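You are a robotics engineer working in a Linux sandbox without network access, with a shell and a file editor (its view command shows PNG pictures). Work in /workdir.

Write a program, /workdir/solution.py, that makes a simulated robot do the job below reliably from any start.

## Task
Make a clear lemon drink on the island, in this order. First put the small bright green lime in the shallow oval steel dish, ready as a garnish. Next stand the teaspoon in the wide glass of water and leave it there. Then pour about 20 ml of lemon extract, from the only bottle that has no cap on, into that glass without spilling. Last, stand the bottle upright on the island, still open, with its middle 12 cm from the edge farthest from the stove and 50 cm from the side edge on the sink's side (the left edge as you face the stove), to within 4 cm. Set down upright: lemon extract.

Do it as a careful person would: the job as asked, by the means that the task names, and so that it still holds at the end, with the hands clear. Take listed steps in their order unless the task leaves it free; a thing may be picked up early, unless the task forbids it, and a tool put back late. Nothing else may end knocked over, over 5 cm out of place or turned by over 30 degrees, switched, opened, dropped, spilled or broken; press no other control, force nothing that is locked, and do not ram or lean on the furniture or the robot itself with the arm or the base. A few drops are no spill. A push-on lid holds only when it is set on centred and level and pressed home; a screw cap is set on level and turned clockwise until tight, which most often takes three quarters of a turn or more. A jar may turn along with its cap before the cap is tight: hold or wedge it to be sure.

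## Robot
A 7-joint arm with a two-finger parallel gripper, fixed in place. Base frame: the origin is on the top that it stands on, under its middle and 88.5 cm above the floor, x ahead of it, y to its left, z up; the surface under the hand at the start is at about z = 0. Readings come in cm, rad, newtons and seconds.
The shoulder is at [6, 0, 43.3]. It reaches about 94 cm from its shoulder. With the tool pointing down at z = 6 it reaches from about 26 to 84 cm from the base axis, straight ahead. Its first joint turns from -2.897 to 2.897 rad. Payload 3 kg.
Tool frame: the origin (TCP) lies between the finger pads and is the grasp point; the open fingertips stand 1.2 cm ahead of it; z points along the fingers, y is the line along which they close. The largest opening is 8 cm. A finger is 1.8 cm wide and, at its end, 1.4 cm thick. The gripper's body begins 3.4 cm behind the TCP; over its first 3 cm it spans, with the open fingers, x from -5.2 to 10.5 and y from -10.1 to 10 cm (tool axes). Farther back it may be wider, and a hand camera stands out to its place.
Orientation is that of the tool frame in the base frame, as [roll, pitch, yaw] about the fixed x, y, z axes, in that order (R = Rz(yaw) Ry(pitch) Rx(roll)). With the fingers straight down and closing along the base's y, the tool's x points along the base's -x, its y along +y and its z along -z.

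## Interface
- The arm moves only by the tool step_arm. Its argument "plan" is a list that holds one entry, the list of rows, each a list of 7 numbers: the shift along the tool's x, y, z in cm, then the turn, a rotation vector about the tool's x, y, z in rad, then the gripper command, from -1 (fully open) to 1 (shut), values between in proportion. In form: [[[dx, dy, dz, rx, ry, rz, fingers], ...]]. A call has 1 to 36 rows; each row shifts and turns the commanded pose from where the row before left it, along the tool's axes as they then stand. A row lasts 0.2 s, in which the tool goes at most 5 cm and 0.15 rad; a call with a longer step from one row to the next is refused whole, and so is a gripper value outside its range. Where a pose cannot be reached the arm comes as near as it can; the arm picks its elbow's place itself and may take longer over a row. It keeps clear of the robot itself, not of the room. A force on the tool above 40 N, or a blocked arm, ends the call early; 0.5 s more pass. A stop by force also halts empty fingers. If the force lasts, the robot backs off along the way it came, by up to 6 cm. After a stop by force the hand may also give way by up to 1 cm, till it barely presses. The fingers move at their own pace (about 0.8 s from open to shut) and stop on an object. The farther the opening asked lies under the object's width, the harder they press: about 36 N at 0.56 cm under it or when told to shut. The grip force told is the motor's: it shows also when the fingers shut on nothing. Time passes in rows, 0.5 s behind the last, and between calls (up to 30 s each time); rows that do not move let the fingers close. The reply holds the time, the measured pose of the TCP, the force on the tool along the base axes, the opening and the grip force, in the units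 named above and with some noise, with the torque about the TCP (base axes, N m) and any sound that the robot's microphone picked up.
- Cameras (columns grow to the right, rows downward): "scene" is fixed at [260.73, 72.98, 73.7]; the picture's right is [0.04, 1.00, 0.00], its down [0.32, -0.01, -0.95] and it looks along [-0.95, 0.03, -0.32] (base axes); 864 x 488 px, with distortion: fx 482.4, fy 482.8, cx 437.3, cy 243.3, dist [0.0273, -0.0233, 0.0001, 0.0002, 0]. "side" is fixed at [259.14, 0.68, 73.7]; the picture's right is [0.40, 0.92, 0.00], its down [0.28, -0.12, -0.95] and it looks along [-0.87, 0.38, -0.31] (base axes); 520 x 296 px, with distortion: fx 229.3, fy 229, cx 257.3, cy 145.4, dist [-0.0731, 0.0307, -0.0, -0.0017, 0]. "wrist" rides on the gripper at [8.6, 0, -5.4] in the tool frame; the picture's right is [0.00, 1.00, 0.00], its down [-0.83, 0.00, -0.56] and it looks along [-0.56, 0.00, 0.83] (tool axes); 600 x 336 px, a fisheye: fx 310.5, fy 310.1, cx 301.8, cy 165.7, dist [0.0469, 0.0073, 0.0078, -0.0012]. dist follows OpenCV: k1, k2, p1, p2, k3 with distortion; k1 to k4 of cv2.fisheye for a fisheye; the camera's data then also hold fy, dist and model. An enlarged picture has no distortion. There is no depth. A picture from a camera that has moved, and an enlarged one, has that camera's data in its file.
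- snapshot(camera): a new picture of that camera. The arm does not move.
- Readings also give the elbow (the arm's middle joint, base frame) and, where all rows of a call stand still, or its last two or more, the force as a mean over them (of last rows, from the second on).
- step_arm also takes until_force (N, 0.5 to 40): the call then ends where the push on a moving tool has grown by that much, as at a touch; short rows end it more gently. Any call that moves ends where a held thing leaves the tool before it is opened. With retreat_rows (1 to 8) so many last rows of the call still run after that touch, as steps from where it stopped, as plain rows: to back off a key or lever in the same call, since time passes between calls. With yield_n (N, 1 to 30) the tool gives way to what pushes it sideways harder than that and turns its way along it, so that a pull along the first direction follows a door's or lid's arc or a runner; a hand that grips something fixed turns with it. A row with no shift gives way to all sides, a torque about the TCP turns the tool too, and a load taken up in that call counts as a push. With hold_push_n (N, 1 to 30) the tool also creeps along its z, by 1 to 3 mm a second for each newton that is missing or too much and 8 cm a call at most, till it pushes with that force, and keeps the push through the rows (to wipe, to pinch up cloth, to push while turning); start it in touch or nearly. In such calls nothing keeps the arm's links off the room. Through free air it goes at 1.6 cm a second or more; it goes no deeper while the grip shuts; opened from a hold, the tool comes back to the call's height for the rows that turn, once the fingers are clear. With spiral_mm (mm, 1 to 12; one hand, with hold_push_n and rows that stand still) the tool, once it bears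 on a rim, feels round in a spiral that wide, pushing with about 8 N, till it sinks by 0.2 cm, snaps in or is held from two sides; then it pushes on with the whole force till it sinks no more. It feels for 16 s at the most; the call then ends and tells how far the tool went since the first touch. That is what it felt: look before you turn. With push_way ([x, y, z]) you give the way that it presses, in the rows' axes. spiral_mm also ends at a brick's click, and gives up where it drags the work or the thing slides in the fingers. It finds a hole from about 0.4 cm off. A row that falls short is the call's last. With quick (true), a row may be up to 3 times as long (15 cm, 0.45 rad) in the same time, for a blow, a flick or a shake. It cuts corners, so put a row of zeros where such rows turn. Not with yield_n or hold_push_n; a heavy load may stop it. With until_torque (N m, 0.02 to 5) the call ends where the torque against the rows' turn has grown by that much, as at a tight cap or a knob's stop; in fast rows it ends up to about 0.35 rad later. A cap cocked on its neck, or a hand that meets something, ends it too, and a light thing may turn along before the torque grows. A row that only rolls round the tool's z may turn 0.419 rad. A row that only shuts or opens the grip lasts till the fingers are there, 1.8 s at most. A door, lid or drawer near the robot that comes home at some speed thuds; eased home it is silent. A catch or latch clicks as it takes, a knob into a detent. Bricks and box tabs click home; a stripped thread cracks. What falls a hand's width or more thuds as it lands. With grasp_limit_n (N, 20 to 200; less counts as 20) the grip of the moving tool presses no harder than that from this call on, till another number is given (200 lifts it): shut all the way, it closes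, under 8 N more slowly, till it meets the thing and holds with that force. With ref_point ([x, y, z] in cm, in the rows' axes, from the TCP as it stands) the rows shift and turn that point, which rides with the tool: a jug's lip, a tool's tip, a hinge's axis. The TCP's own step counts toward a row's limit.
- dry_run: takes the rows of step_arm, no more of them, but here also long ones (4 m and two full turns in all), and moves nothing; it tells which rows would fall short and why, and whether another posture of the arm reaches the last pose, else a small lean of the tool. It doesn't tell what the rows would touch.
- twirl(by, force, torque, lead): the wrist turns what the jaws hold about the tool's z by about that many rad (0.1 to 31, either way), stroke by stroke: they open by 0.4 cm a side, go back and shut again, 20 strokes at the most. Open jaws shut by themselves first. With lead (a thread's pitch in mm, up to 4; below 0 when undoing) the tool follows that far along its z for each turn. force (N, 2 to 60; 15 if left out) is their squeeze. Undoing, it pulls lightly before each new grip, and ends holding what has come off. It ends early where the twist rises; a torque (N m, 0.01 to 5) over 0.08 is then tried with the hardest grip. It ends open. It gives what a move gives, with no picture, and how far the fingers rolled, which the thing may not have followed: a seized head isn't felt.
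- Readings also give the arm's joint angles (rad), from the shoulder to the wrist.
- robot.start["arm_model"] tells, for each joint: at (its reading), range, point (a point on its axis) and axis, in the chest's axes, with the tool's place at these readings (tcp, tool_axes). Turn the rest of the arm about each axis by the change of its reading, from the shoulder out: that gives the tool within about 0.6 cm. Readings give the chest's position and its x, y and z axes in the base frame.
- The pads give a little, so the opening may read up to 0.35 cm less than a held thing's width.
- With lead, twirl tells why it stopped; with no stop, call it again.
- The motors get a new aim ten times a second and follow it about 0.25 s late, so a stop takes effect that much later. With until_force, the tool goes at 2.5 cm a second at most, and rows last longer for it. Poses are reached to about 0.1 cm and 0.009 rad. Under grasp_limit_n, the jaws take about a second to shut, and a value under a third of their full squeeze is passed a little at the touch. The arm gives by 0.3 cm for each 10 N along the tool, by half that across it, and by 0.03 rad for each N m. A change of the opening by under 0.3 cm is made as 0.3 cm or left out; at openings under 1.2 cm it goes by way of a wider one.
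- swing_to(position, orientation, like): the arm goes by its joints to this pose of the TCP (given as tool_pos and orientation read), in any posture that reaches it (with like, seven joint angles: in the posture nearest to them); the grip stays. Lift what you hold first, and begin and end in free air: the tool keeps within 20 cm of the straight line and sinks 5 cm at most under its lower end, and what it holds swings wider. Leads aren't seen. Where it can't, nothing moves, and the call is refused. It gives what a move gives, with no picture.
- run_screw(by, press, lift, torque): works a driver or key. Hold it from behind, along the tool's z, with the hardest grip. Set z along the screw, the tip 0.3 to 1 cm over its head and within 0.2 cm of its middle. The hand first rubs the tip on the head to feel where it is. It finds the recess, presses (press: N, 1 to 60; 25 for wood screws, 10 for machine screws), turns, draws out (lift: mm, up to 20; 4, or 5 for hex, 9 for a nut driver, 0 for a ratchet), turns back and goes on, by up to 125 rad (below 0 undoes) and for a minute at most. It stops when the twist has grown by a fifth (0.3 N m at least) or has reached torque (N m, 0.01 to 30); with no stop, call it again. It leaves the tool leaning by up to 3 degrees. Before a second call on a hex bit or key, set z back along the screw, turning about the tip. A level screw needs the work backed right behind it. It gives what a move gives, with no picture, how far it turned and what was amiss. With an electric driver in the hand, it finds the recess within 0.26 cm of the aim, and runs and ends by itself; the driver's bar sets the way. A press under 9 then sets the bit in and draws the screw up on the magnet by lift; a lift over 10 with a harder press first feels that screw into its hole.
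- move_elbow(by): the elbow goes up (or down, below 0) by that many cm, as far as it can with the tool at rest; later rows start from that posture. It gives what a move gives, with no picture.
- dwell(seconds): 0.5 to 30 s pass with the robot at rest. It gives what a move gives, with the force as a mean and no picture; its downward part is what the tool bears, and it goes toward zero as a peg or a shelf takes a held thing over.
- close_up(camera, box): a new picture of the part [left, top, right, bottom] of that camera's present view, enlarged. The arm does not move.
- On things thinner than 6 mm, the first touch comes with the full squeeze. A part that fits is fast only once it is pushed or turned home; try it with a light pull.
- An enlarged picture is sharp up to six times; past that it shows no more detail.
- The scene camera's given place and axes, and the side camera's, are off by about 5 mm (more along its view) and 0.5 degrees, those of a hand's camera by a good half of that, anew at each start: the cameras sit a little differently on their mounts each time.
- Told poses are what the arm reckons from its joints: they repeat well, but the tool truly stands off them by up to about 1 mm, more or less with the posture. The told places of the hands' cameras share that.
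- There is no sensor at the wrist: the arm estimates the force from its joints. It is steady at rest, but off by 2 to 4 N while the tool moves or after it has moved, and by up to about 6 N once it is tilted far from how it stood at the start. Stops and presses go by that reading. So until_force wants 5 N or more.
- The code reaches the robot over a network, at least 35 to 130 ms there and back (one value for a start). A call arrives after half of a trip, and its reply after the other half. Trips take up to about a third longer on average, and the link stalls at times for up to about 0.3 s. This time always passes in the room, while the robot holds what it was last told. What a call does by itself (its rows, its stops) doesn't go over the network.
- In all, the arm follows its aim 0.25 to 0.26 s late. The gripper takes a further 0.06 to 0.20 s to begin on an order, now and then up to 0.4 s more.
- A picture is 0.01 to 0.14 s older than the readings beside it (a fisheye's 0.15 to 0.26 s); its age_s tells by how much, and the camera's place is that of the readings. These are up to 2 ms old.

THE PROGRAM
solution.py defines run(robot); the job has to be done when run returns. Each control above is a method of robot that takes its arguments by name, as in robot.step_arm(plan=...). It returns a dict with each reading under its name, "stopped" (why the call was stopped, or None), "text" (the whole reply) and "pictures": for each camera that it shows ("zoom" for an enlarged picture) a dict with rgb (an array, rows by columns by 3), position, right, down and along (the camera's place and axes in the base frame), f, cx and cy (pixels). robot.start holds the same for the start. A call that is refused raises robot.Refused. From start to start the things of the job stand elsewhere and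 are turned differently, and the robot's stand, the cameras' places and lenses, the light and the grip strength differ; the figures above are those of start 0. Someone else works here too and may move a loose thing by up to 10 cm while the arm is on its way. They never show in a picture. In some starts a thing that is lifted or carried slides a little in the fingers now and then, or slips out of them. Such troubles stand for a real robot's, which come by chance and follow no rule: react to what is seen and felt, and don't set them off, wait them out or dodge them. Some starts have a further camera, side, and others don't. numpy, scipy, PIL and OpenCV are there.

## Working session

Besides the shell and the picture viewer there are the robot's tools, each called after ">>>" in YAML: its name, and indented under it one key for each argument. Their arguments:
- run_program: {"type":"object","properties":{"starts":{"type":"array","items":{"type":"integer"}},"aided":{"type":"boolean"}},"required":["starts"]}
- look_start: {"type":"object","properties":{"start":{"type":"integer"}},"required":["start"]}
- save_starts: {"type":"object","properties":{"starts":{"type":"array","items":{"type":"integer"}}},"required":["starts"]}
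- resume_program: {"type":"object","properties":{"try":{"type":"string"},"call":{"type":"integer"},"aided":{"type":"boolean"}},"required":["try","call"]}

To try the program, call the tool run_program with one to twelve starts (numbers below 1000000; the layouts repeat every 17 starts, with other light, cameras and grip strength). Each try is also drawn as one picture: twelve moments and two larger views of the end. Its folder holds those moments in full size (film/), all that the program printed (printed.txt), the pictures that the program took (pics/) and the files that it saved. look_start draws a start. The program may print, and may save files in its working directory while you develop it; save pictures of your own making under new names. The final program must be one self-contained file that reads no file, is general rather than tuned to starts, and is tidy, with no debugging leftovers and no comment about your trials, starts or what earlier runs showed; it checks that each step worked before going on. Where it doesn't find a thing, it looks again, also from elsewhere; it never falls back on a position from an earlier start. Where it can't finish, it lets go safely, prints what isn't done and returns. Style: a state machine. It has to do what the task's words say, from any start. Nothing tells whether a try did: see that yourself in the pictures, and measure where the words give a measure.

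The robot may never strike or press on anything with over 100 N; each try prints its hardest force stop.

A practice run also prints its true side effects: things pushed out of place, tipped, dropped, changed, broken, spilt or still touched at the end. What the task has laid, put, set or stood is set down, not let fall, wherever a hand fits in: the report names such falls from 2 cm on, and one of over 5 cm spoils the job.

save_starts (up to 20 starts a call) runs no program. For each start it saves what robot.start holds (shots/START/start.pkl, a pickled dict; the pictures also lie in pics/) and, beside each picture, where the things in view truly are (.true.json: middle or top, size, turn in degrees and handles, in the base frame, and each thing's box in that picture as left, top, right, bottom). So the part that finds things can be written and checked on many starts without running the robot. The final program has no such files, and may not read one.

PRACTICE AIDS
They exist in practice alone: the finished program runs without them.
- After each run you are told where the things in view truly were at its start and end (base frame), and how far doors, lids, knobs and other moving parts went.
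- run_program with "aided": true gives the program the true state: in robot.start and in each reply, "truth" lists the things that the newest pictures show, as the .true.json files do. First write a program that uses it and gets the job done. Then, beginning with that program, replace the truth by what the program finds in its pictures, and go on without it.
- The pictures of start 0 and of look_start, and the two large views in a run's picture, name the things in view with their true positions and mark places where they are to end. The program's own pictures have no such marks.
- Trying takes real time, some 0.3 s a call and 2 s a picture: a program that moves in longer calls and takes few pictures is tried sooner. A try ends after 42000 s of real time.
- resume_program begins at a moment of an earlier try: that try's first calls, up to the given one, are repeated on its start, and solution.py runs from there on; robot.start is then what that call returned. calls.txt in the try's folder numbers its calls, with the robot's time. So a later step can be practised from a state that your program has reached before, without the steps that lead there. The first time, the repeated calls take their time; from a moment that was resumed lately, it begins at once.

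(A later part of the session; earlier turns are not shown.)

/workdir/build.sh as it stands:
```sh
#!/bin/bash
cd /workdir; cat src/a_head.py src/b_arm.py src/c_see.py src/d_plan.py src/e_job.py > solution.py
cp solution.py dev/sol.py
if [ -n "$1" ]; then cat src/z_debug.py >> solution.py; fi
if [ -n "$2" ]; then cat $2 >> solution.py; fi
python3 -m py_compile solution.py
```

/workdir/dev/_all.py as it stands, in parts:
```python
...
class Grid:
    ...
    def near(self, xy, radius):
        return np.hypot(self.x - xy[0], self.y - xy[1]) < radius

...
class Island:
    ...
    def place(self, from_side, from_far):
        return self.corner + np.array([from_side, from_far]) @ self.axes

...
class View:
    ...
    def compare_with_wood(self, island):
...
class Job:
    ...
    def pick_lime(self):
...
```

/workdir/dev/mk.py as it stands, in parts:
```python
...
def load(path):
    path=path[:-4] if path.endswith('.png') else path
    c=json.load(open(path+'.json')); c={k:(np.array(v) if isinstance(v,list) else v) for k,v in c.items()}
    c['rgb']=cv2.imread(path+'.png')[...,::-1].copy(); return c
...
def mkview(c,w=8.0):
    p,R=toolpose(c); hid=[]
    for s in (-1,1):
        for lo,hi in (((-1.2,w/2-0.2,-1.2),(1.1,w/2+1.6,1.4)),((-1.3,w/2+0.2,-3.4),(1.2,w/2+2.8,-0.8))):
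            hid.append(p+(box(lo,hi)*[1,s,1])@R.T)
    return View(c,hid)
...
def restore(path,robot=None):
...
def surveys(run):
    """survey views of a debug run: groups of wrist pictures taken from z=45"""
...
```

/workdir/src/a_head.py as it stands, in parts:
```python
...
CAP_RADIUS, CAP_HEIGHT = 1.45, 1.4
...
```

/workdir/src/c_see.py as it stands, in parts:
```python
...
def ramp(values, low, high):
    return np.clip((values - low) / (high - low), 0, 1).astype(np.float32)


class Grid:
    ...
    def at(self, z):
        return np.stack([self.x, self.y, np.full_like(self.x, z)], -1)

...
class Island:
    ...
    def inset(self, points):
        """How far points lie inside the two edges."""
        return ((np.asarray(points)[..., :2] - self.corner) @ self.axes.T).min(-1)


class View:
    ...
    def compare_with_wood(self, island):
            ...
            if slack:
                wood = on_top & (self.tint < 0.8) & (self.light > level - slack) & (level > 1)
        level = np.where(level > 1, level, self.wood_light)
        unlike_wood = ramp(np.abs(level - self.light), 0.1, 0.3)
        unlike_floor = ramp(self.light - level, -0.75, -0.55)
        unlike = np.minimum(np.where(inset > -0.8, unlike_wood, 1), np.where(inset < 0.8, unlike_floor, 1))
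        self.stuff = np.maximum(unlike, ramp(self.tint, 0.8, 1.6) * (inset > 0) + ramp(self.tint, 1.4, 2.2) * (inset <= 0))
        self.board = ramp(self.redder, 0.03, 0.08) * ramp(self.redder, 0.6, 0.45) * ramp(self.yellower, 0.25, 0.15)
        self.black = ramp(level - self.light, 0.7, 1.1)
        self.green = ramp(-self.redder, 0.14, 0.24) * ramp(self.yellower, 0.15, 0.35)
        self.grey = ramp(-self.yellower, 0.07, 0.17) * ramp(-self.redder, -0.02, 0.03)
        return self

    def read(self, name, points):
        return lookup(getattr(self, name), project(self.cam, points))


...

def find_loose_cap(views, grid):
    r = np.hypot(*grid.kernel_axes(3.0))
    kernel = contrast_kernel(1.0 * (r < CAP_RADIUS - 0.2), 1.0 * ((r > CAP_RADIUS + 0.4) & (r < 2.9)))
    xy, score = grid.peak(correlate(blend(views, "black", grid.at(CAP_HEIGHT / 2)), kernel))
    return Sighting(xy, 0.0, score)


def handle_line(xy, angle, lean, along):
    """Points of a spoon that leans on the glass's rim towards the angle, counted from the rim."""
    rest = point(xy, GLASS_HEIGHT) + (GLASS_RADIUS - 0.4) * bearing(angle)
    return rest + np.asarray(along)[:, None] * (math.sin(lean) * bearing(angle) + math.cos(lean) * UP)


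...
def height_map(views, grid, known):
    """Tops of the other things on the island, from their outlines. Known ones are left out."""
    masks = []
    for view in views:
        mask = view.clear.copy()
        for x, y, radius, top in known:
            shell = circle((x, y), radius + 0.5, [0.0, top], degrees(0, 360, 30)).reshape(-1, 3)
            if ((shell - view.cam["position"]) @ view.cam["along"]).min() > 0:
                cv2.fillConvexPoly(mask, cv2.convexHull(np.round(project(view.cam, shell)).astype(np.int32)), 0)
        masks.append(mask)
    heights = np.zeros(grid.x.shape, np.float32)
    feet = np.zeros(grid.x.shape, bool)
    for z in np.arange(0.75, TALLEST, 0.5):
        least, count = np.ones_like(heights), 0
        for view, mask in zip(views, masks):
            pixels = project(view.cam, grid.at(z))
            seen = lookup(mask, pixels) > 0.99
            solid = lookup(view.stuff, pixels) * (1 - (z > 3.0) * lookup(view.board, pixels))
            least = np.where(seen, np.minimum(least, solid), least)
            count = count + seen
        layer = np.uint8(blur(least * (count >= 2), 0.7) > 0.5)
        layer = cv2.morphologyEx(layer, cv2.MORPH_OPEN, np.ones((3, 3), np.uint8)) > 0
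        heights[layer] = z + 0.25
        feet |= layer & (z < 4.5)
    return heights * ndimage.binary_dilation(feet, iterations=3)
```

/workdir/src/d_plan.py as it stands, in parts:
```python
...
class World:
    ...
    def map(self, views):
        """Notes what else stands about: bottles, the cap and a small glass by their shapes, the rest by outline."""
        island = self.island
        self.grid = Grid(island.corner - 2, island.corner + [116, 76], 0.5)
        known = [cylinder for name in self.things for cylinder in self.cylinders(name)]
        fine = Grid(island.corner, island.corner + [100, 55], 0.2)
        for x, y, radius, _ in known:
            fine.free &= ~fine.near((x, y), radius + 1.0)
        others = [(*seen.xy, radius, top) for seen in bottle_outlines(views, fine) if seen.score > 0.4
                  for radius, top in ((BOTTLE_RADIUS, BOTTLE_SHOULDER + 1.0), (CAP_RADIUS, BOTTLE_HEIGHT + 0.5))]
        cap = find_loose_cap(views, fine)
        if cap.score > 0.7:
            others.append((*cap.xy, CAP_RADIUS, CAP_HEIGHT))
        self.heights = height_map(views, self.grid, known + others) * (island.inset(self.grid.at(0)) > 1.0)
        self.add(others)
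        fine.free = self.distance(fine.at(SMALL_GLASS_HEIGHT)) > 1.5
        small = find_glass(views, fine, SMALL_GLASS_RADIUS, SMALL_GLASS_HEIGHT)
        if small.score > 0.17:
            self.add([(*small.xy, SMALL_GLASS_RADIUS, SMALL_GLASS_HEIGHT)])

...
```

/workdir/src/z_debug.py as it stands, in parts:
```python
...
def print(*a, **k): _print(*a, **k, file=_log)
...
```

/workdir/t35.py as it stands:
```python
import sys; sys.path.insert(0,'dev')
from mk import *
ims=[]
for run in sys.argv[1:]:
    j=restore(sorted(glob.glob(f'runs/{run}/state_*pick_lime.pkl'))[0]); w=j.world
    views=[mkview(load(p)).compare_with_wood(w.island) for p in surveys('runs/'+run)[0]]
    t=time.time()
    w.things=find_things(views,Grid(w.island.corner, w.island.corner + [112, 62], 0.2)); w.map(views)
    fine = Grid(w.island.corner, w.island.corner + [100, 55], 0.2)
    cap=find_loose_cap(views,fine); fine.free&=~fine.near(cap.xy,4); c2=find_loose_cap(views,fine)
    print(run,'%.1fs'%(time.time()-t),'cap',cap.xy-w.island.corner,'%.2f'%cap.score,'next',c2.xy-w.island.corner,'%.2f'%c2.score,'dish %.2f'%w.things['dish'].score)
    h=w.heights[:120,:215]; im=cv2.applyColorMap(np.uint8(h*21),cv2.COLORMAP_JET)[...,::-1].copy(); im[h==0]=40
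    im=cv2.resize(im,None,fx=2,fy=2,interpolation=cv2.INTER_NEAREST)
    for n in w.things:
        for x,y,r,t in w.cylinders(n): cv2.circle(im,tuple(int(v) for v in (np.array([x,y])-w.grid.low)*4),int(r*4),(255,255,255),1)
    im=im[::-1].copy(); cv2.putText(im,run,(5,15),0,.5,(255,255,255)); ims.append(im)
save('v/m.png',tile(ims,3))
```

View /workdir/v/m.png

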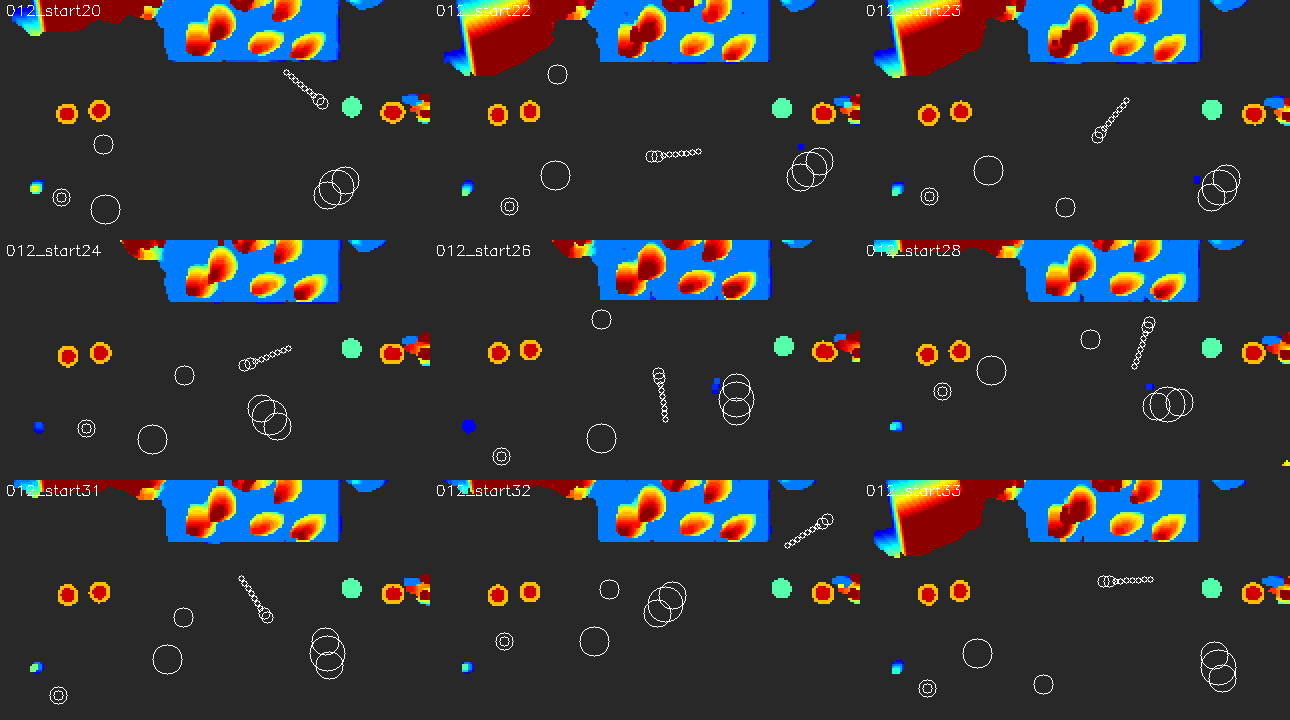

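```bash
cd /workdir && python3 - <<'E'
f='src/c_see.py'; s=open(f).read()
def rep(a,b):
    global s
    assert s.count(a)==1,(a,s.count(a)); s=s.replace(a,b)
rep(s[s.index('def find_loose_cap'):s.index('def handle_line')],'')
rep('''        self.black = ramp(level - self.light, 0.7, 1.1)
''','')
rep('''    return heights * ndimage.binary_dilation(feet, iterations=3)
''','''    return heights * ndimage.binary_dilation(feet, iterations=3)


def flatten_caps(heights, cell):
    """Outlines seen from above overstate low things: a patch as small as a loose cap gets a cap's height."""
    labels, count = ndimage.label(heights)
    small = np.bincount(labels.ravel()) * cell ** 2 < 14
    low = ndimage.maximum(heights, labels, np.arange(count + 1)) < 9.5
    return np.where((small & low)[labels], np.minimum(heights, CAP_HEIGHT), heights)
''')
open(f,'w').write(s)
f='src/d_plan.py'; s=open(f).read()
rep('''        cap = find_loose_cap(views, fine)
        if cap.score > 0.7:
            others.append((*cap.xy, CAP_RADIUS, CAP_HEIGHT))
        self.heights = height_map(views, self.grid, known + others) * (island.inset(self.grid.at(0)) > 1.0)
''','''        heights = height_map(views, self.grid, known + others) * (island.inset(self.grid.at(0)) > 1.0)
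        self.heights = flatten_caps(heights, self.grid.cell)
''')
rep("bottles, the cap and a small glass by their shapes, the rest by outline.","bottles and a small glass by their shapes, the rest by its outline.")
open(f,'w').write(s)
E
sed -i '/cap=find_loose/d; s/^    print(run.*$/    print(run)/' t35.py; ./build.sh debug; python3 t35.py 012_start2{0,2,3,4,6,8} 011_start{1,12,8} >/dev/null
```

```text
(no output)
```

View /workdir/v/m.png

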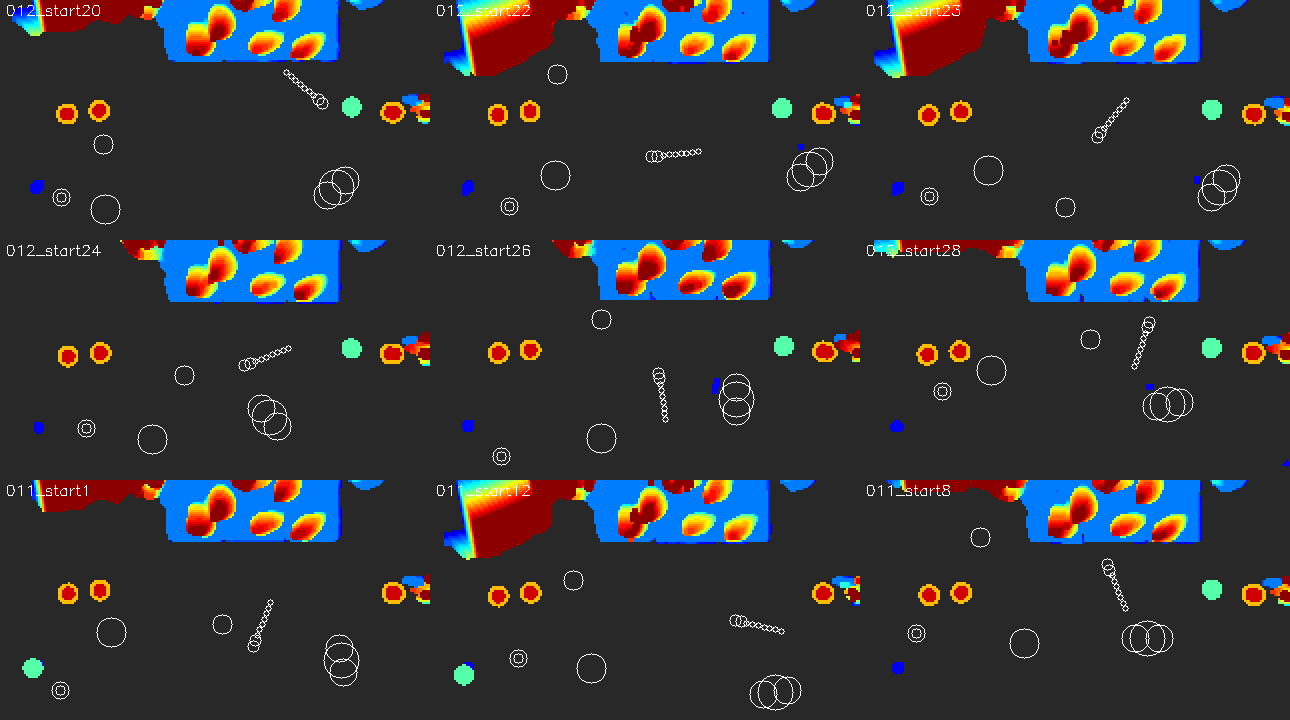

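```bash
cd /workdir && sed -i 's/        fine.free = self.distance(fine.at(SMALL_GLASS_HEIGHT)) > 1.5/        fine.free = self.distance(fine.at(0.5)) > 1.5/' src/d_plan.py && ./build.sh debug && cat > t36.py <<'E'
import sys; sys.path.insert(0,'dev')
from mk import *
fg=_all.find_glass if False else None
import _all
orig=_all.find_glass
def spy(views,grid,*a):
    r=orig(views,grid,*a)
    if a: print('small',r.xy-w.island.corner,'%.2f'%r.score,end=' ')
    return r
_all.find_glass=spy
for run in sorted(glob.glob('runs/01[012]_start*')):
    j=restore(sorted(glob.glob(f'{run}/state_*pick_lime.pkl'))[0]); w=j.world
    views=[mkview(load(p)).compare_with_wood(w.island) for p in surveys(run)[0]]
    print(run,end=' '); w.map(views)
    print('cap',w.heights[w.grid.near(w.island.place(7,11),4)].max(),[w.heights[w.grid.near(w.island.place(*s),2)].min() for s in ((22.7,29.8),(14.7,29),(96,29.4))])
E
python3 t36.py
```

```text
runs/010_start0 small [85.6 30.4] 0.26 cap 1.399999976158142 [np.float64(8.4), np.float64(8.4), np.float64(8.4)]
runs/010_start1 small [86.  30.8] 0.23 cap 1.399999976158142 [np.float64(8.4), np.float64(8.4), np.float64(8.4)]
runs/010_start10 small [85.6 30.8] 0.27 cap 1.399999976158142 [np.float64(8.4), np.float64(8.4), np.float64(8.4)]
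runs/010_start12 small [85.4 30.8] 0.23 cap 1.399999976158142 [np.float64(8.4), np.float64(8.4), np.float64(8.4)]
runs/010_start13 small [85.8 30.8] 0.27 cap 1.399999976158142 [np.float64(8.4), np.float64(8.4), np.float64(8.4)]
runs/010_start4 small [85.6 30.8] 0.32 cap 1.399999976158142 [np.float64(8.4), np.float64(8.4), np.float64(8.4)]
runs/011_start1 small [85.8 30.8] 0.24 cap 1.399999976158142 [np.float64(8.4), np.float64(8.4), np.float64(8.4)]
runs/011_start12 small [85.6 30.8] 0.23 cap 1.399999976158142 [np.float64(8.4), np.float64(8.4), np.float64(8.4)]
runs/011_start13 small [85.8 30.8] 0.27 cap 1.399999976158142 [np.float64(8.4), np.float64(8.4), np.float64(8.4)]
runs/011_start2 small [85.6 30.6] 0.30 cap 1.399999976158142 [np.float64(8.4), np.float64(8.4), np.float64(8.4)]
runs/011_start4 small [85.6 31. ] 0.32 cap 1.399999976158142 [np.float64(8.4), np.float64(8.4), np.float64(8.4)]
runs/011_start8 small [85.8 30.4] 0.28 cap 1.399999976158142 [np.float64(8.4), np.float64(8.4), np.float64(8.4)]
runs/012_start20 small [85.6 31. ] 0.31 cap 1.399999976158142 [np.float64(8.4), np.float64(8.4), np.float64(8.4)]
runs/012_start22 small [85.8 30.6] 0.28 cap 1.399999976158142 [np.float64(8.4), np.float64(8.4), np.float64(8.4)]
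runs/012_start23 small [85.8 30.4] 0.27 cap 1.399999976158142 [np.float64(8.4), np.float64(8.4), np.float64(8.4)]
runs/012_start24 small [85.6 30.6] 0.32 cap 1.399999976158142 [np.float64(8.4), np.float64(8.4), np.float64(8.4)]
runs/012_start26 small [86.2 31.2] 0.29 cap 1.399999976158142 [np.float64(8.4), np.float64(8.4), np.float64(8.4)]
runs/012_start28 small [85.6 30.8] 0.28 cap 1.399999976158142 [np.float64(8.4), np.float64(8.4), np.float64(8.4)]
runs/012_start31 small [85.6 30.6] 0.26 cap 1.399999976158142 [np.float64(8.4), np.float64(8.4), np.float64(8.4)]
runs/012_start32 small [85.6 30.6] 0.32 cap 1.399999976158142 [np.float64(8.4), np.float64(8.4), np.float64(8.4)]
runs/012_start33 small [85.6 30.6] 0.29 cap 1.399999976158142 [np.float64(8.4), np.float64(8.4), np.float64(8.4)]
```

>>> run_program:
  starts: [34,35,36,37,38,39,42,44,46,47]
  aided: true

```text
start 34: the program ran to its end; ended at 345 s after 187 calls; force stops 0; side effects: none; picture: runs/013_start34/film.png
truly, at the start (base frame, cm): lime middle [40.8, -44.6, 2.3], turned -50.0 degrees; steel spoon rest middle [49.7, -65.0, 0.9], turned -180.0 degrees; teaspoon middle [61.1, -48.1, 0.7], turned -18.0 degrees; glass top [23.0, -49.9, 0.9], turned -145.0 degrees; two-tier wire stand middle [164.2, 146.5, 18.1], turned 0.0 degrees; lemon extract bottle middle [0.7, -60.0, 5.4], turned 75.0 degrees; tasting glass middle [23.0, -49.9, 4.6], turned -145.0 degrees; island top top [48.1, -27.5, 0.0], turned 0.0 degrees; mint extract bottle cap middle [2.5, -47.0, 10.3], turned 6.0 degrees; vanilla extract bottle cap middle [10.5, -46.2, 10.3], turned -3.0 degrees; mint extract bottle middle [2.5, -47.0, 5.4], turned 6.0 degrees; vanilla extract bottle middle [10.5,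 -46.2, 5.4], turned -3.0 degrees; lemon extract bottle cap middle [-5.0, -65.0, 0.7], turned 0.0 degrees
truly, at the end (base frame, cm): lime middle [49.9, -65.6, 2.7], turned 90.0 degrees; steel spoon rest middle [49.7, -65.0, 0.9], turned 180.0 degrees; teaspoon middle [23.0, -48.6, 6.6], turned -94.0 degrees; glass top [23.0, -49.9, 0.9], turned -145.0 degrees; two-tier wire stand middle [164.2, 146.5, 18.1], turned 0.0 degrees; lemon extract bottle middle [38.8, -64.5, 5.4], turned 89.0 degrees; tasting glass middle [23.0, -49.9, 4.6], turned -145.0 degrees; island top top [48.1, -27.5, 0.0], turned 0.0 degrees; vanilla extract bottle cap middle [10.5, -46.2, 10.3], turned -3.0 degrees; vanilla extract bottle middle [10.5, -46.2, 5.4], turned -3.0 degrees; mint extract bottle cap middle [2.5, -47.0, 10.3], turned 6.0 degrees; mint extract bottle middle [2.5, -47.0, 5.4], turned 6.0 degrees; lemon extract bottle cap middle [-5.0, -65.0, 0.7], turned 0.0 degrees; left island drawer middle [23.9, -51.0, -14.4], slid to 0.0 (shut 0.0, open 38.0)
truly, parts that move: left island drawer slides from 0 (shut) to 380 (open) mm: 0 at the start, 0 to 0 on the way, 0 at the end; right island drawer slides from 0 (shut) to 380 (open) mm: 0 at the start, 0 to 0 on the way, 0 at the end
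END [0, 1, 2, 3] {}

start 35: the program ran to its end; ended at 322 s after 175 calls; force stops 0; side effects: none; picture: runs/013_start35/film.png
truly, at the start (base frame, cm): lime middle [41.4, -44.1, 2.3], turned 167.0 degrees; steel spoon rest middle [71.1, -53.1, 0.9], turned 96.0 degrees; teaspoon middle [51.1, -44.7, 0.7], turned -113.0 degrees; glass top [13.6, -46.3, 0.9], turned -89.0 degrees; two-tier wire stand middle [164.2, 156.5, 18.1], turned 0.0 degrees; lemon extract bottle middle [1.0, -60.8, 5.4], turned 121.0 degrees; tasting glass middle [13.6, -46.3, 4.6], turned -89.0 degrees; island top top [48.1, -17.5, 0.0], turned 0.0 degrees; avocado middle [35.7, -18.3, 5.7], turned 0.0 degrees; avocado middle [41.1, -14.0, 6.0], turned 0.0 degrees; avocado middle [52.2, -19.0, 5.6], turned 0.0 degrees; avocado middle [48.5, -7.1, 5.3], turned 0.0 degrees; avocado middle [62.9, -19.8, 5.6], turned 0.0 degrees; vanilla extract bottle cap middle [10.5, -36.2, 10.3], turned -3.0 degrees; avocado middle [57.7, -9.4, 6.0], turned 0.0 degrees; avocado middle [42.6, 0.5, 6.4], turned 0.0 degrees
truly, at the end (base frame, cm): lime middle [71.6, -54.1, 2.7], turned -9.0 degrees; steel spoon rest middle [71.1, -53.1, 0.9], turned 96.0 degrees; teaspoon middle [14.7, -46.8, 6.6], turned 164.0 degrees; glass top [13.6, -46.3, 0.9], turned -89.0 degrees; two-tier wire stand middle [164.2, 156.5, 18.1], turned 0.0 degrees; lemon extract bottle middle [38.1, -53.6, 5.4], turned 151.0 degrees; tasting glass middle [13.6, -46.3, 4.6], turned -89.0 degrees; island top top [48.1, -17.5, 0.0], turned 0.0 degrees; vanilla extract bottle cap middle [10.5, -36.2, 10.3], turned -3.0 degrees; vanilla extract bottle middle [10.5, -36.2, 5.4], turned -3.0 degrees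; mint extract bottle cap middle [2.5, -37.0, 10.3], turned 6.0 degrees; lemon extract bottle cap middle [-5.0, -55.0, 0.7], turned 0.0 degrees; mint extract bottle middle [2.5, -37.0, 5.4], turned 6.0 degrees
END [0, 1, 2, 3] {}

start 36: the program ran to its end; ended at 534 s after 281 calls; force stops 0; side effects: none; picture: runs/013_start36/film.png
truly, at the start (base frame, cm): lime middle [31.6, -46.3, 2.3], turned 164.0 degrees; steel spoon rest middle [75.8, -48.6, 0.9], turned 28.0 degrees; teaspoon middle [47.3, -20.1, 0.7], turned -158.0 degrees; glass top [26.2, -37.9, 0.9], turned -89.0 degrees; two-tier wire stand middle [164.2, 166.5, 18.1], turned 0.0 degrees; lemon extract bottle middle [1.4, -40.1, 5.4], turned -47.0 degrees; tasting glass middle [26.2, -37.9, 4.6], turned -89.0 degrees; island top top [48.1, -7.5, 0.0], turned 0.0 degrees; avocado middle [35.7, -8.3, 5.7], turned 0.0 degrees; avocado middle [52.2, -9.0, 5.6], turned 0.0 degrees; avocado middle [41.1, -4.0, 6.0], turned 0.0 degrees; vanilla extract bottle cap middle [10.5, -26.2, 10.3], turned -3.0 degrees; avocado middle [62.9, -9.8, 5.6], turned 0.0 degrees; avocado middle [48.5, 2.9, 5.3], turned 0.0 degrees; avocado middle [57.7, 0.6, 6.0], turned 0.0 degrees; vanilla extract bottle middle [10.5, -26.2, 5.4], turned -3.0 degrees
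truly, at the end (base frame, cm): lime middle [74.5, -48.1, 2.7], turned -10.0 degrees; steel spoon rest middle [75.8, -48.6, 0.9], turned 28.0 degrees; teaspoon middle [26.9, -36.8, 6.6], turned -116.0 degrees; glass top [26.2, -37.9, 0.9], turned -89.0 degrees; two-tier wire stand middle [164.2, 166.5, 18.1], turned 0.0 degrees; lemon extract bottle middle [37.5, -43.3, 5.4], turned 41.0 degrees; tasting glass middle [26.2, -37.9, 4.6], turned -89.0 degrees; island top top [48.1, -7.5, 0.0], turned 0.0 degrees; vanilla extract bottle cap middle [10.5, -26.2, 10.3], turned -3.0 degrees; vanilla extract bottle middle [10.5, -26.2, 5.4], turned -3.0 degrees; mint extract bottle cap middle [2.5, -27.0, 10.3], turned 6.0 degrees; lemon extract bottle cap middle [-5.0, -45.0, 0.7], turned 0.0 degrees; mint extract bottle middle [2.5, -27.0, 5.4], turned 6.0 degrees
truly, parts that move: left island drawer slides from 0 (shut) to 380 (open) mm: 0 at the start, 0 to 0 on the way, 0 at the end; right island drawer slides from 0 (shut) to 380 (open) mm: 0 at the start, 0 to 0 on the way, 0 at the end
END [0, 1, 2, 3] {'survey': 2, 'pick_spoon': 2}

start 37: the program ran to its end; ended at 454 s after 246 calls; force stops 0; side effects: none; picture: runs/013_start37/film.png
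truly, at the start (base frame, cm): lime middle [11.7, -44.1, 2.3], turned -119.0 degrees; steel spoon rest middle [69.9, -55.2, 0.9], turned 43.0 degrees; teaspoon middle [62.4, -30.4, 0.7], turned -41.0 degrees; glass top [12.1, -60.6, 0.9], turned 159.0 degrees; two-tier wire stand middle [164.2, 156.5, 18.1], turned 0.0 degrees; lemon extract bottle middle [1.4, -57.5, 5.4], turned 119.0 degrees; tasting glass middle [12.1, -60.6, 4.6], turned 159.0 degrees; island top top [48.1, -17.5, 0.0], turned 0.0 degrees; avocado middle [35.7, -18.3, 5.7], turned 0.0 degrees; avocado middle [41.1, -14.0, 6.0], turned 0.0 degrees; avocado middle [52.2, -19.0, 5.6], turned 0.0 degrees; vanilla extract bottle cap middle [10.5, -36.2, 10.3], turned -3.0 degrees; avocado middle [48.5, -7.1, 5.3], turned 0.0 degrees
truly, at the end (base frame, cm): lime middle [69.2, -53.7, 2.7], turned 82.0 degrees; steel spoon rest middle [70.0, -54.3, 0.9], turned 44.0 degrees; teaspoon middle [10.9, -60.2, 6.6], turned -18.0 degrees; glass top [12.1, -60.6, 0.9], turned 159.0 degrees; two-tier wire stand middle [164.2, 156.5, 18.1], turned 0.0 degrees; lemon extract bottle middle [37.9, -54.0, 5.4], turned -57.0 degrees; tasting glass middle [12.1, -60.6, 4.6], turned 159.0 degrees; avocado middle [52.2, -19.0, 5.6], turned 0.0 degrees; small measuring glass middle [73.5, -35.0, 2.8], turned 0.0 degrees; avocado middle [62.9, -19.8, 5.6], turned 0.0 degrees; avocado middle [35.7, -18.3, 5.7], turned 0.0 degrees; orange concentrate bottle cap middle [84.0, -36.5, 10.3], turned 10.0 degrees; avocado middle [41.1, -14.0, 6.0], turned 0.0 degrees; orange concentrate bottle middle [84.0, -36.5, 5.4], turned 10.0 degrees; avocado middle [57.7, -9.4, 6.0], turned 0.0 degrees; vanilla extract bottle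 cap middle [10.5, -36.2, 10.3], turned -3.0 degrees
truly, parts that move: left island drawer slides from 0 (shut) to 380 (open) mm: 0 at the start, 0 to 0 on the way, 0 at the end; right island drawer slides from 0 (shut) to 380 (open) mm: 0 at the start, 0 to 0 on the way, 0 at the end
END [0, 1, 2, 3] {'survey': 2, 'pick_spoon': 2}

start 38: the program ran to its end; ended at 802 s after 584 calls; force stops 0; side effects: none; picture: runs/013_start38/film.png
truly, at the start (base frame, cm): lime middle [17.7, -32.2, 2.3], turned 14.0 degrees; steel spoon rest middle [73.9, -52.7, 0.9], turned -118.0 degrees; teaspoon middle [47.4, -35.9, 0.7], turned 0.0 degrees; glass top [19.4, -57.6, 0.9], turned 129.0 degrees; two-tier wire stand middle [164.2, 156.5, 18.1], turned 0.0 degrees; lemon extract bottle middle [1.7, -46.3, 5.4], turned -38.0 degrees; tasting glass middle [19.4, -57.6, 4.6], turned 129.0 degrees; island top top [48.1, -17.5, 0.0], turned 0.0 degrees; vanilla extract bottle cap middle [10.5, -36.2, 10.3], turned -3.0 degrees; avocado middle [35.7, -18.3, 5.7], turned 0.0 degrees; mint extract bottle cap middle [2.5, -37.0, 10.3], turned 6.0 degrees; avocado middle [41.1, -14.0, 6.0], turned 0.0 degrees; vanilla extract bottle middle [10.5, -36.2, 5.4], turned -3.0 degrees; avocado middle [52.2, -19.0, 5.6], turned 0.0 degrees; mint extract bottle middle [2.5, -37.0, 5.4], turned 6.0 degrees
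truly, at the end (base frame, cm): lime middle [72.6, -50.9, 2.7], turned -162.0 degrees; steel spoon rest middle [73.8, -52.6, 0.9], turned -118.0 degrees; teaspoon middle [30.4, -41.3, 0.7], turned 34.0 degrees; glass top [19.4, -57.6, 0.9], turned 129.0 degrees; two-tier wire stand middle [164.2, 156.5, 18.1], turned 0.0 degrees; lemon extract bottle middle [1.7, -46.3, 5.4], turned -38.0 degrees; tasting glass middle [19.4, -57.6, 4.6], turned 129.0 degrees; island top top [48.1, -17.5, 0.0], turned 0.0 degrees; vanilla extract bottle cap middle [10.5, -36.2, 10.3], turned -3.0 degrees; vanilla extract bottle middle [10.5, -36.2, 5.4], turned -3.0 degrees; mint extract bottle cap middle [2.5, -37.0, 10.3], turned 6.0 degrees; mint extract bottle middle [2.5, -37.0, 5.4], turned 6.0 degrees; avocado middle [35.7, -18.3, 5.7], turned 0.0 degrees; avocado middle [41.1, -14.0, 6.0], turned 0.0 degrees; avocado middle [52.2, -19.0, 5.6], turned 0.0 degrees
truly, parts that move: right island drawer slides from 0 (shut) to 380 (open) mm: 0 at the start, 0 to 0 on the way, 0 at the end
END [0] {'survey': 13, 'pick_spoon': 12, 'clear_hand': 12}

start 39: the program ran to its end; ended at 399 s after 236 calls; force stops 0; side effects: none; picture: runs/013_start39/film.png
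truly, at the start (base frame, cm): lime middle [17.6, -16.6, 2.3], turned -9.0 degrees; steel spoon rest middle [80.6, -40.4, 0.9], turned 42.0 degrees; teaspoon middle [46.9, -36.7, 0.7], turned -173.0 degrees; glass top [17.3, -41.8, 0.9], turned -142.0 degrees; two-tier wire stand middle [164.2, 166.5, 18.1], turned 0.0 degrees; lemon extract bottle middle [5.6, -49.5, 5.4], turned 93.0 degrees; tasting glass middle [17.3, -41.8, 4.6], turned -142.0 degrees; island top top [48.1, -7.5, 0.0], turned 0.0 degrees; vanilla extract bottle cap middle [10.5, -26.2, 10.3], turned -3.0 degrees; mint extract bottle cap middle [2.5, -27.0, 10.3], turned 6.0 degrees; vanilla extract bottle middle [10.5, -26.2, 5.4], turned -3.0 degrees; lemon extract bottle cap middle [-5.0, -45.0, 0.7], turned 0.0 degrees; mint extract bottle middle [2.5, -27.0, 5.4], turned 6.0 degrees
truly, at the end (base frame, cm): lime middle [79.5, -39.7, 2.7], turned -163.0 degrees; steel spoon rest middle [80.6, -40.4, 0.9], turned 42.0 degrees; teaspoon middle [16.7, -40.7, 6.6], turned -66.0 degrees; glass top [17.3, -41.8, 0.9], turned -142.0 degrees; two-tier wire stand middle [164.2, 166.5, 18.1], turned 0.0 degrees; lemon extract bottle middle [37.2, -44.0, 5.4], turned 132.0 degrees; tasting glass middle [17.3, -41.8, 4.6], turned -142.0 degrees; island top top [48.1, -7.5, 0.0], turned 0.0 degrees; vanilla extract bottle cap middle [10.5, -26.2, 10.3], turned -3.0 degrees; vanilla extract bottle middle [10.5, -26.2, 5.4], turned -3.0 degrees; mint extract bottle cap middle [2.5, -27.0, 10.3], turned 6.0 degrees; lemon extract bottle cap middle [-5.0, -45.0, 0.7], turned 0.0 degrees; mint extract bottle middle [2.5, -27.0, 5.4], turned 6.0 degrees; left island drawer middle [23.9, -31.0, -14.4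], slid to 0.0 (shut 0.0, open 38.0)
truly, parts that move: left island drawer slides from 0 (shut) to 380 (open) mm: 0 at the start, 0 to 0 on the way, 0 at the end; right island drawer slides from 0 (shut) to 380 (open) mm: 0 at the start, 0 to 0 on the way, 0 at the end
END [0, 1, 2, 3] {'survey': 2, 'pick_spoon': 2}

start 42: the program ran to its end; ended at 333 s after 177 calls; force stops 0; side effects: none; picture: runs/013_start42/film.png
truly, at the start (base frame, cm): lime middle [15.5, -27.4, 2.3], turned -44.0 degrees; steel spoon rest middle [57.4, -52.4, 0.9], turned 0.0 degrees; teaspoon middle [49.7, -39.2, 0.7], turned 113.0 degrees; glass top [26.9, -53.9, 0.9], turned -29.0 degrees; two-tier wire stand middle [164.2, 151.5, 18.1], turned 0.0 degrees; lemon extract bottle middle [-0.3, -51.2, 5.4], turned -5.0 degrees; tasting glass middle [26.9, -53.9, 4.6], turned -29.0 degrees; island top top [48.1, -22.5, 0.0], turned 0.0 degrees; mint extract bottle cap middle [2.5, -42.0, 10.3], turned 6.0 degrees; vanilla extract bottle cap middle [10.5, -41.2, 10.3], turned -3.0 degrees; mint extract bottle middle [2.5, -42.0, 5.4], turned 6.0 degrees; vanilla extract bottle middle [10.5, -41.2, 5.4], turned -3.0 degrees; lemon extract bottle cap middle [-5.0, -60.0, 0.7], turned 0.0 degrees
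truly, at the end (base frame, cm): lime middle [57.9, -51.8, 2.7], turned -100.0 degrees; steel spoon rest middle [57.4, -52.4, 0.9], turned 0.0 degrees; teaspoon middle [26.1, -53.0, 6.6], turned -49.0 degrees; glass top [26.9, -53.9, 0.9], turned -29.0 degrees; two-tier wire stand middle [164.2, 151.5, 18.1], turned 0.0 degrees; lemon extract bottle middle [38.5, -58.2, 5.4], turned -122.0 degrees; tasting glass middle [26.9, -53.9, 4.6], turned -29.0 degrees; island top top [48.1, -22.5, 0.0], turned 0.0 degrees; avocado middle [52.2, -24.0, 5.6], turned 0.0 degrees; avocado middle [35.7, -23.3, 5.7], turned 0.0 degrees; avocado middle [41.1, -19.0, 6.0], turned 0.0 degrees; avocado middle [62.9, -24.8, 5.6], turned 0.0 degrees; small measuring glass middle [73.5, -40.0, 2.8], turned 0.0 degrees; avocado middle [57.7, -14.4, 6.0], turned 0.0 degrees; avocado middle [48.5, -12.1, 5.3], turned 0.0 degrees; vanilla extract bottle cap middle [10.5, -41.2, 10.3], turned -3.0 degrees
truly, parts that move: left island drawer slides from 0 (shut) to 380 (open) mm: 0 at the start, 0 to 0 on the way, 0 at the end; right island drawer slides from 0 (shut) to 380 (open) mm: 0 at the start, 0 to 0 on the way, 0 at the end
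END [0, 1, 2, 3] {}

start 44: the program ran to its end; ended at 363 s after 184 calls; force stops 0; side effects: none; picture: runs/013_start44/film.png
truly, at the start (base frame, cm): lime middle [21.3, -28.3, 2.3], turned -12.0 degrees; steel spoon rest middle [58.6, -52.7, 0.9], turned 66.0 degrees; teaspoon middle [46.5, -44.4, 0.7], turned -105.0 degrees; glass top [26.3, -57.3, 0.9], turned 58.0 degrees; two-tier wire stand middle [164.2, 146.5, 18.1], turned 0.0 degrees; lemon extract bottle middle [5.6, -66.6, 5.4], turned -71.0 degrees; tasting glass middle [26.3, -57.3, 4.6], turned 58.0 degrees; island top top [48.1, -27.5, 0.0], turned 0.0 degrees; avocado middle [35.7, -28.3, 5.7], turned 0.0 degrees; avocado middle [41.1, -24.0, 6.0], turned 0.0 degrees; avocado middle [52.2, -29.0, 5.6], turned 0.0 degrees; avocado middle [48.5, -17.1, 5.3], turned 0.0 degrees; avocado middle [42.6, -9.5, 6.4], turned 0.0 degrees; avocado middle [57.7, -19.4, 6.0], turned 0.0 degrees; avocado middle [62.9, -29.8, 5.6], turned 0.0 degrees; avocado middle [50.6, -10.5, 6.2], turned 0.0 degrees
truly, at the end (base frame, cm): lime middle [58.3, -52.8, 2.7], turned -62.0 degrees; steel spoon rest middle [58.6, -52.7, 0.9], turned 66.0 degrees; teaspoon middle [25.0, -57.3, 6.6], turned 2.0 degrees; glass top [26.3, -57.3, 0.9], turned 58.0 degrees; two-tier wire stand middle [164.2, 146.5, 18.1], turned 0.0 degrees; lemon extract bottle middle [37.9, -64.2, 5.4], turned -175.0 degrees; tasting glass middle [26.3, -57.3, 4.6], turned 58.0 degrees; avocado middle [52.2, -29.0, 5.6], turned 0.0 degrees; avocado middle [62.9, -29.8, 5.6], turned 0.0 degrees; avocado middle [35.7, -28.3, 5.7], turned 0.0 degrees; small measuring glass middle [73.5, -45.0, 2.8], turned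 0.0 degrees; avocado middle [41.1, -24.0, 6.0], turned 0.0 degrees; orange concentrate bottle cap middle [84.0, -46.5, 10.3], turned 10.0 degrees; avocado middle [57.7, -19.4, 6.0], turned 0.0 degrees; avocado middle [48.5, -17.1, 5.3], turned 0.0 degrees; vanilla extract bottle cap middle [10.5, -46.2, 10.3], turned -3.0 degrees
END [0, 1, 2, 3] {}

start 46: the program ran to its end; ended at 832 s after 574 calls; force stops 0; side effects: none; picture: runs/013_start46/film.png
truly, at the start (base frame, cm): lime middle [21.4, -22.7, 2.3], turned -95.0 degrees; steel spoon rest middle [72.2, -51.4, 0.9], turned -170.0 degrees; teaspoon middle [67.6, -34.6, 0.7], turned 167.0 degrees; glass top [26.1, -45.4, 0.9], turned 134.0 degrees; two-tier wire stand middle [164.2, 166.5, 18.1], turned 0.0 degrees; lemon extract bottle middle [7.7, -42.2, 5.4], turned -84.0 degrees; tasting glass middle [26.1, -45.4, 4.6], turned 134.0 degrees; island top top [48.1, -7.5, 0.0], turned 0.0 degrees; vanilla extract bottle cap middle [10.5, -26.2, 10.3], turned -3.0 degrees
truly, at the end (base frame, cm): lime middle [72.1, -50.9, 2.7], turned 119.0 degrees; steel spoon rest middle [72.2, -51.4, 0.9], turned -171.0 degrees; teaspoon middle [67.6, -34.6, 0.7], turned 167.0 degrees; glass top [26.1, -45.4, 0.9], turned 134.0 degrees; two-tier wire stand middle [164.2, 166.5, 18.1], turned 0.0 degrees; lemon extract bottle middle [7.7, -42.2, 5.4], turned -84.0 degrees; tasting glass middle [26.1, -45.4, 4.6], turned 134.0 degrees; orange concentrate bottle cap middle [84.0, -26.5, 10.3], turned 10.0 degrees; small measuring glass middle [73.5, -25.0, 2.8], turned 0.0 degrees; orange concentrate bottle middle [84.0, -26.5, 5.4], turned 10.0 degrees; banana concentrate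 bottle cap middle [92.5, -27.0, 10.3], turned -6.0 degrees; banana concentrate bottle middle [92.5, -27.0, 5.4], turned -6.0 degrees; avocado middle [62.9, -9.8, 5.6], turned 0.0 degrees; avocado middle [52.2, -9.0, 5.6], turned 0.0 degrees; right island drawer middle [72.2, -31.0, -14.4], slid to 0.0 (shut 0.0, open 38.0); lemon middle [101.0, -24.0, 2.9], turned 30.0 degrees
truly, parts that move: left island drawer slides from 0 (shut) to 380 (open) mm: 0 at the start, 0 to 0 on the way, 0 at the end; right island drawer slides from 0 (shut) to 380 (open) mm: 0 at the start, 0 to 0 on the way, 0 at the end
END [0] {'survey': 13, 'pick_spoon': 12, 'clear_hand': 12}

start 47: the program ran to its end; ended at 344 s after 184 calls; force stops 0; side effects: none; picture: runs/013_start47/film.png
truly, at the start (base frame, cm): lime middle [15.8, -60.7, 2.3], turned 96.0 degrees; steel spoon rest middle [54.5, -65.1, 0.9], turned 128.0 degrees; teaspoon middle [78.8, -32.5, 0.7], turned -32.0 degrees; glass top [29.4, -67.2, 0.9], turned 86.0 degrees; two-tier wire stand middle [164.2, 146.5, 18.1], turned 0.0 degrees; lemon extract bottle middle [7.7, -72.7, 5.4], turned -119.0 degrees; tasting glass middle [29.4, -67.2, 4.6], turned 86.0 degrees; island top top [48.1, -27.5, 0.0], turned 0.0 degrees; avocado middle [41.1, -24.0, 6.0], turned 0.0 degrees; avocado middle [48.5, -17.1, 5.3], turned 0.0 degrees; avocado middle [42.6, -9.5, 6.4], turned 0.0 degrees; avocado middle [35.7, -28.3, 5.7], turned 0.0 degrees; avocado middle [50.6, -10.5, 6.2], turned 0.0 degrees; avocado middle [52.2, -29.0, 5.6], turned 0.0 degrees; avocado middle [57.7, -19.4, 6.0], turned 0.0 degrees; orange middle [35.8, -6.2, 6.0], turned 0.0 degrees
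truly, at the end (base frame, cm): lime middle [54.8, -66.0, 2.7], turned 118.0 degrees; steel spoon rest middle [54.5, -65.1, 0.9], turned 128.0 degrees; teaspoon middle [30.3, -68.1, 6.6], turned 135.0 degrees; glass top [29.4, -67.2, 0.9], turned 86.0 degrees; two-tier wire stand middle [164.2, 146.5, 18.1], turned 0.0 degrees; lemon extract bottle middle [37.7, -63.8, 5.4], turned 170.0 degrees; tasting glass middle [29.4, -67.2, 4.6], turned 86.0 degrees; avocado middle [52.2, -29.0, 5.6], turned 0.0 degrees; avocado middle [35.7, -28.3, 5.7], turned 0.0 degrees; avocado middle [41.1, -24.0, 6.0], turned 0.0 degrees; avocado middle [62.9, -29.8, 5.6], turned 0.0 degrees; small measuring glass middle [73.5, -45.0, 2.8], turned 0.0 degrees; vanilla extract bottle cap middle [10.5, -46.2, 10.3], turned -3.0 degrees; avocado middle [57.7, -19.4, 6.0], turned 0.0 degrees; avocado middle [48.5, -17.1, 5.3], turned 0.0 degrees; vanilla extract bottle middle [10.5, -46.2, 5.4], turned -3.0 degrees
truly, parts that move: left island drawer slides from 0 (shut) to 380 (open) mm: 0 at the start, 0 to 0 on the way, 0 at the end; right island drawer slides from 0 (shut) to 380 (open) mm: 0 at the start, 0 to 0 on the way, 0 at the end
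END [0, 1, 2, 3] {}
```

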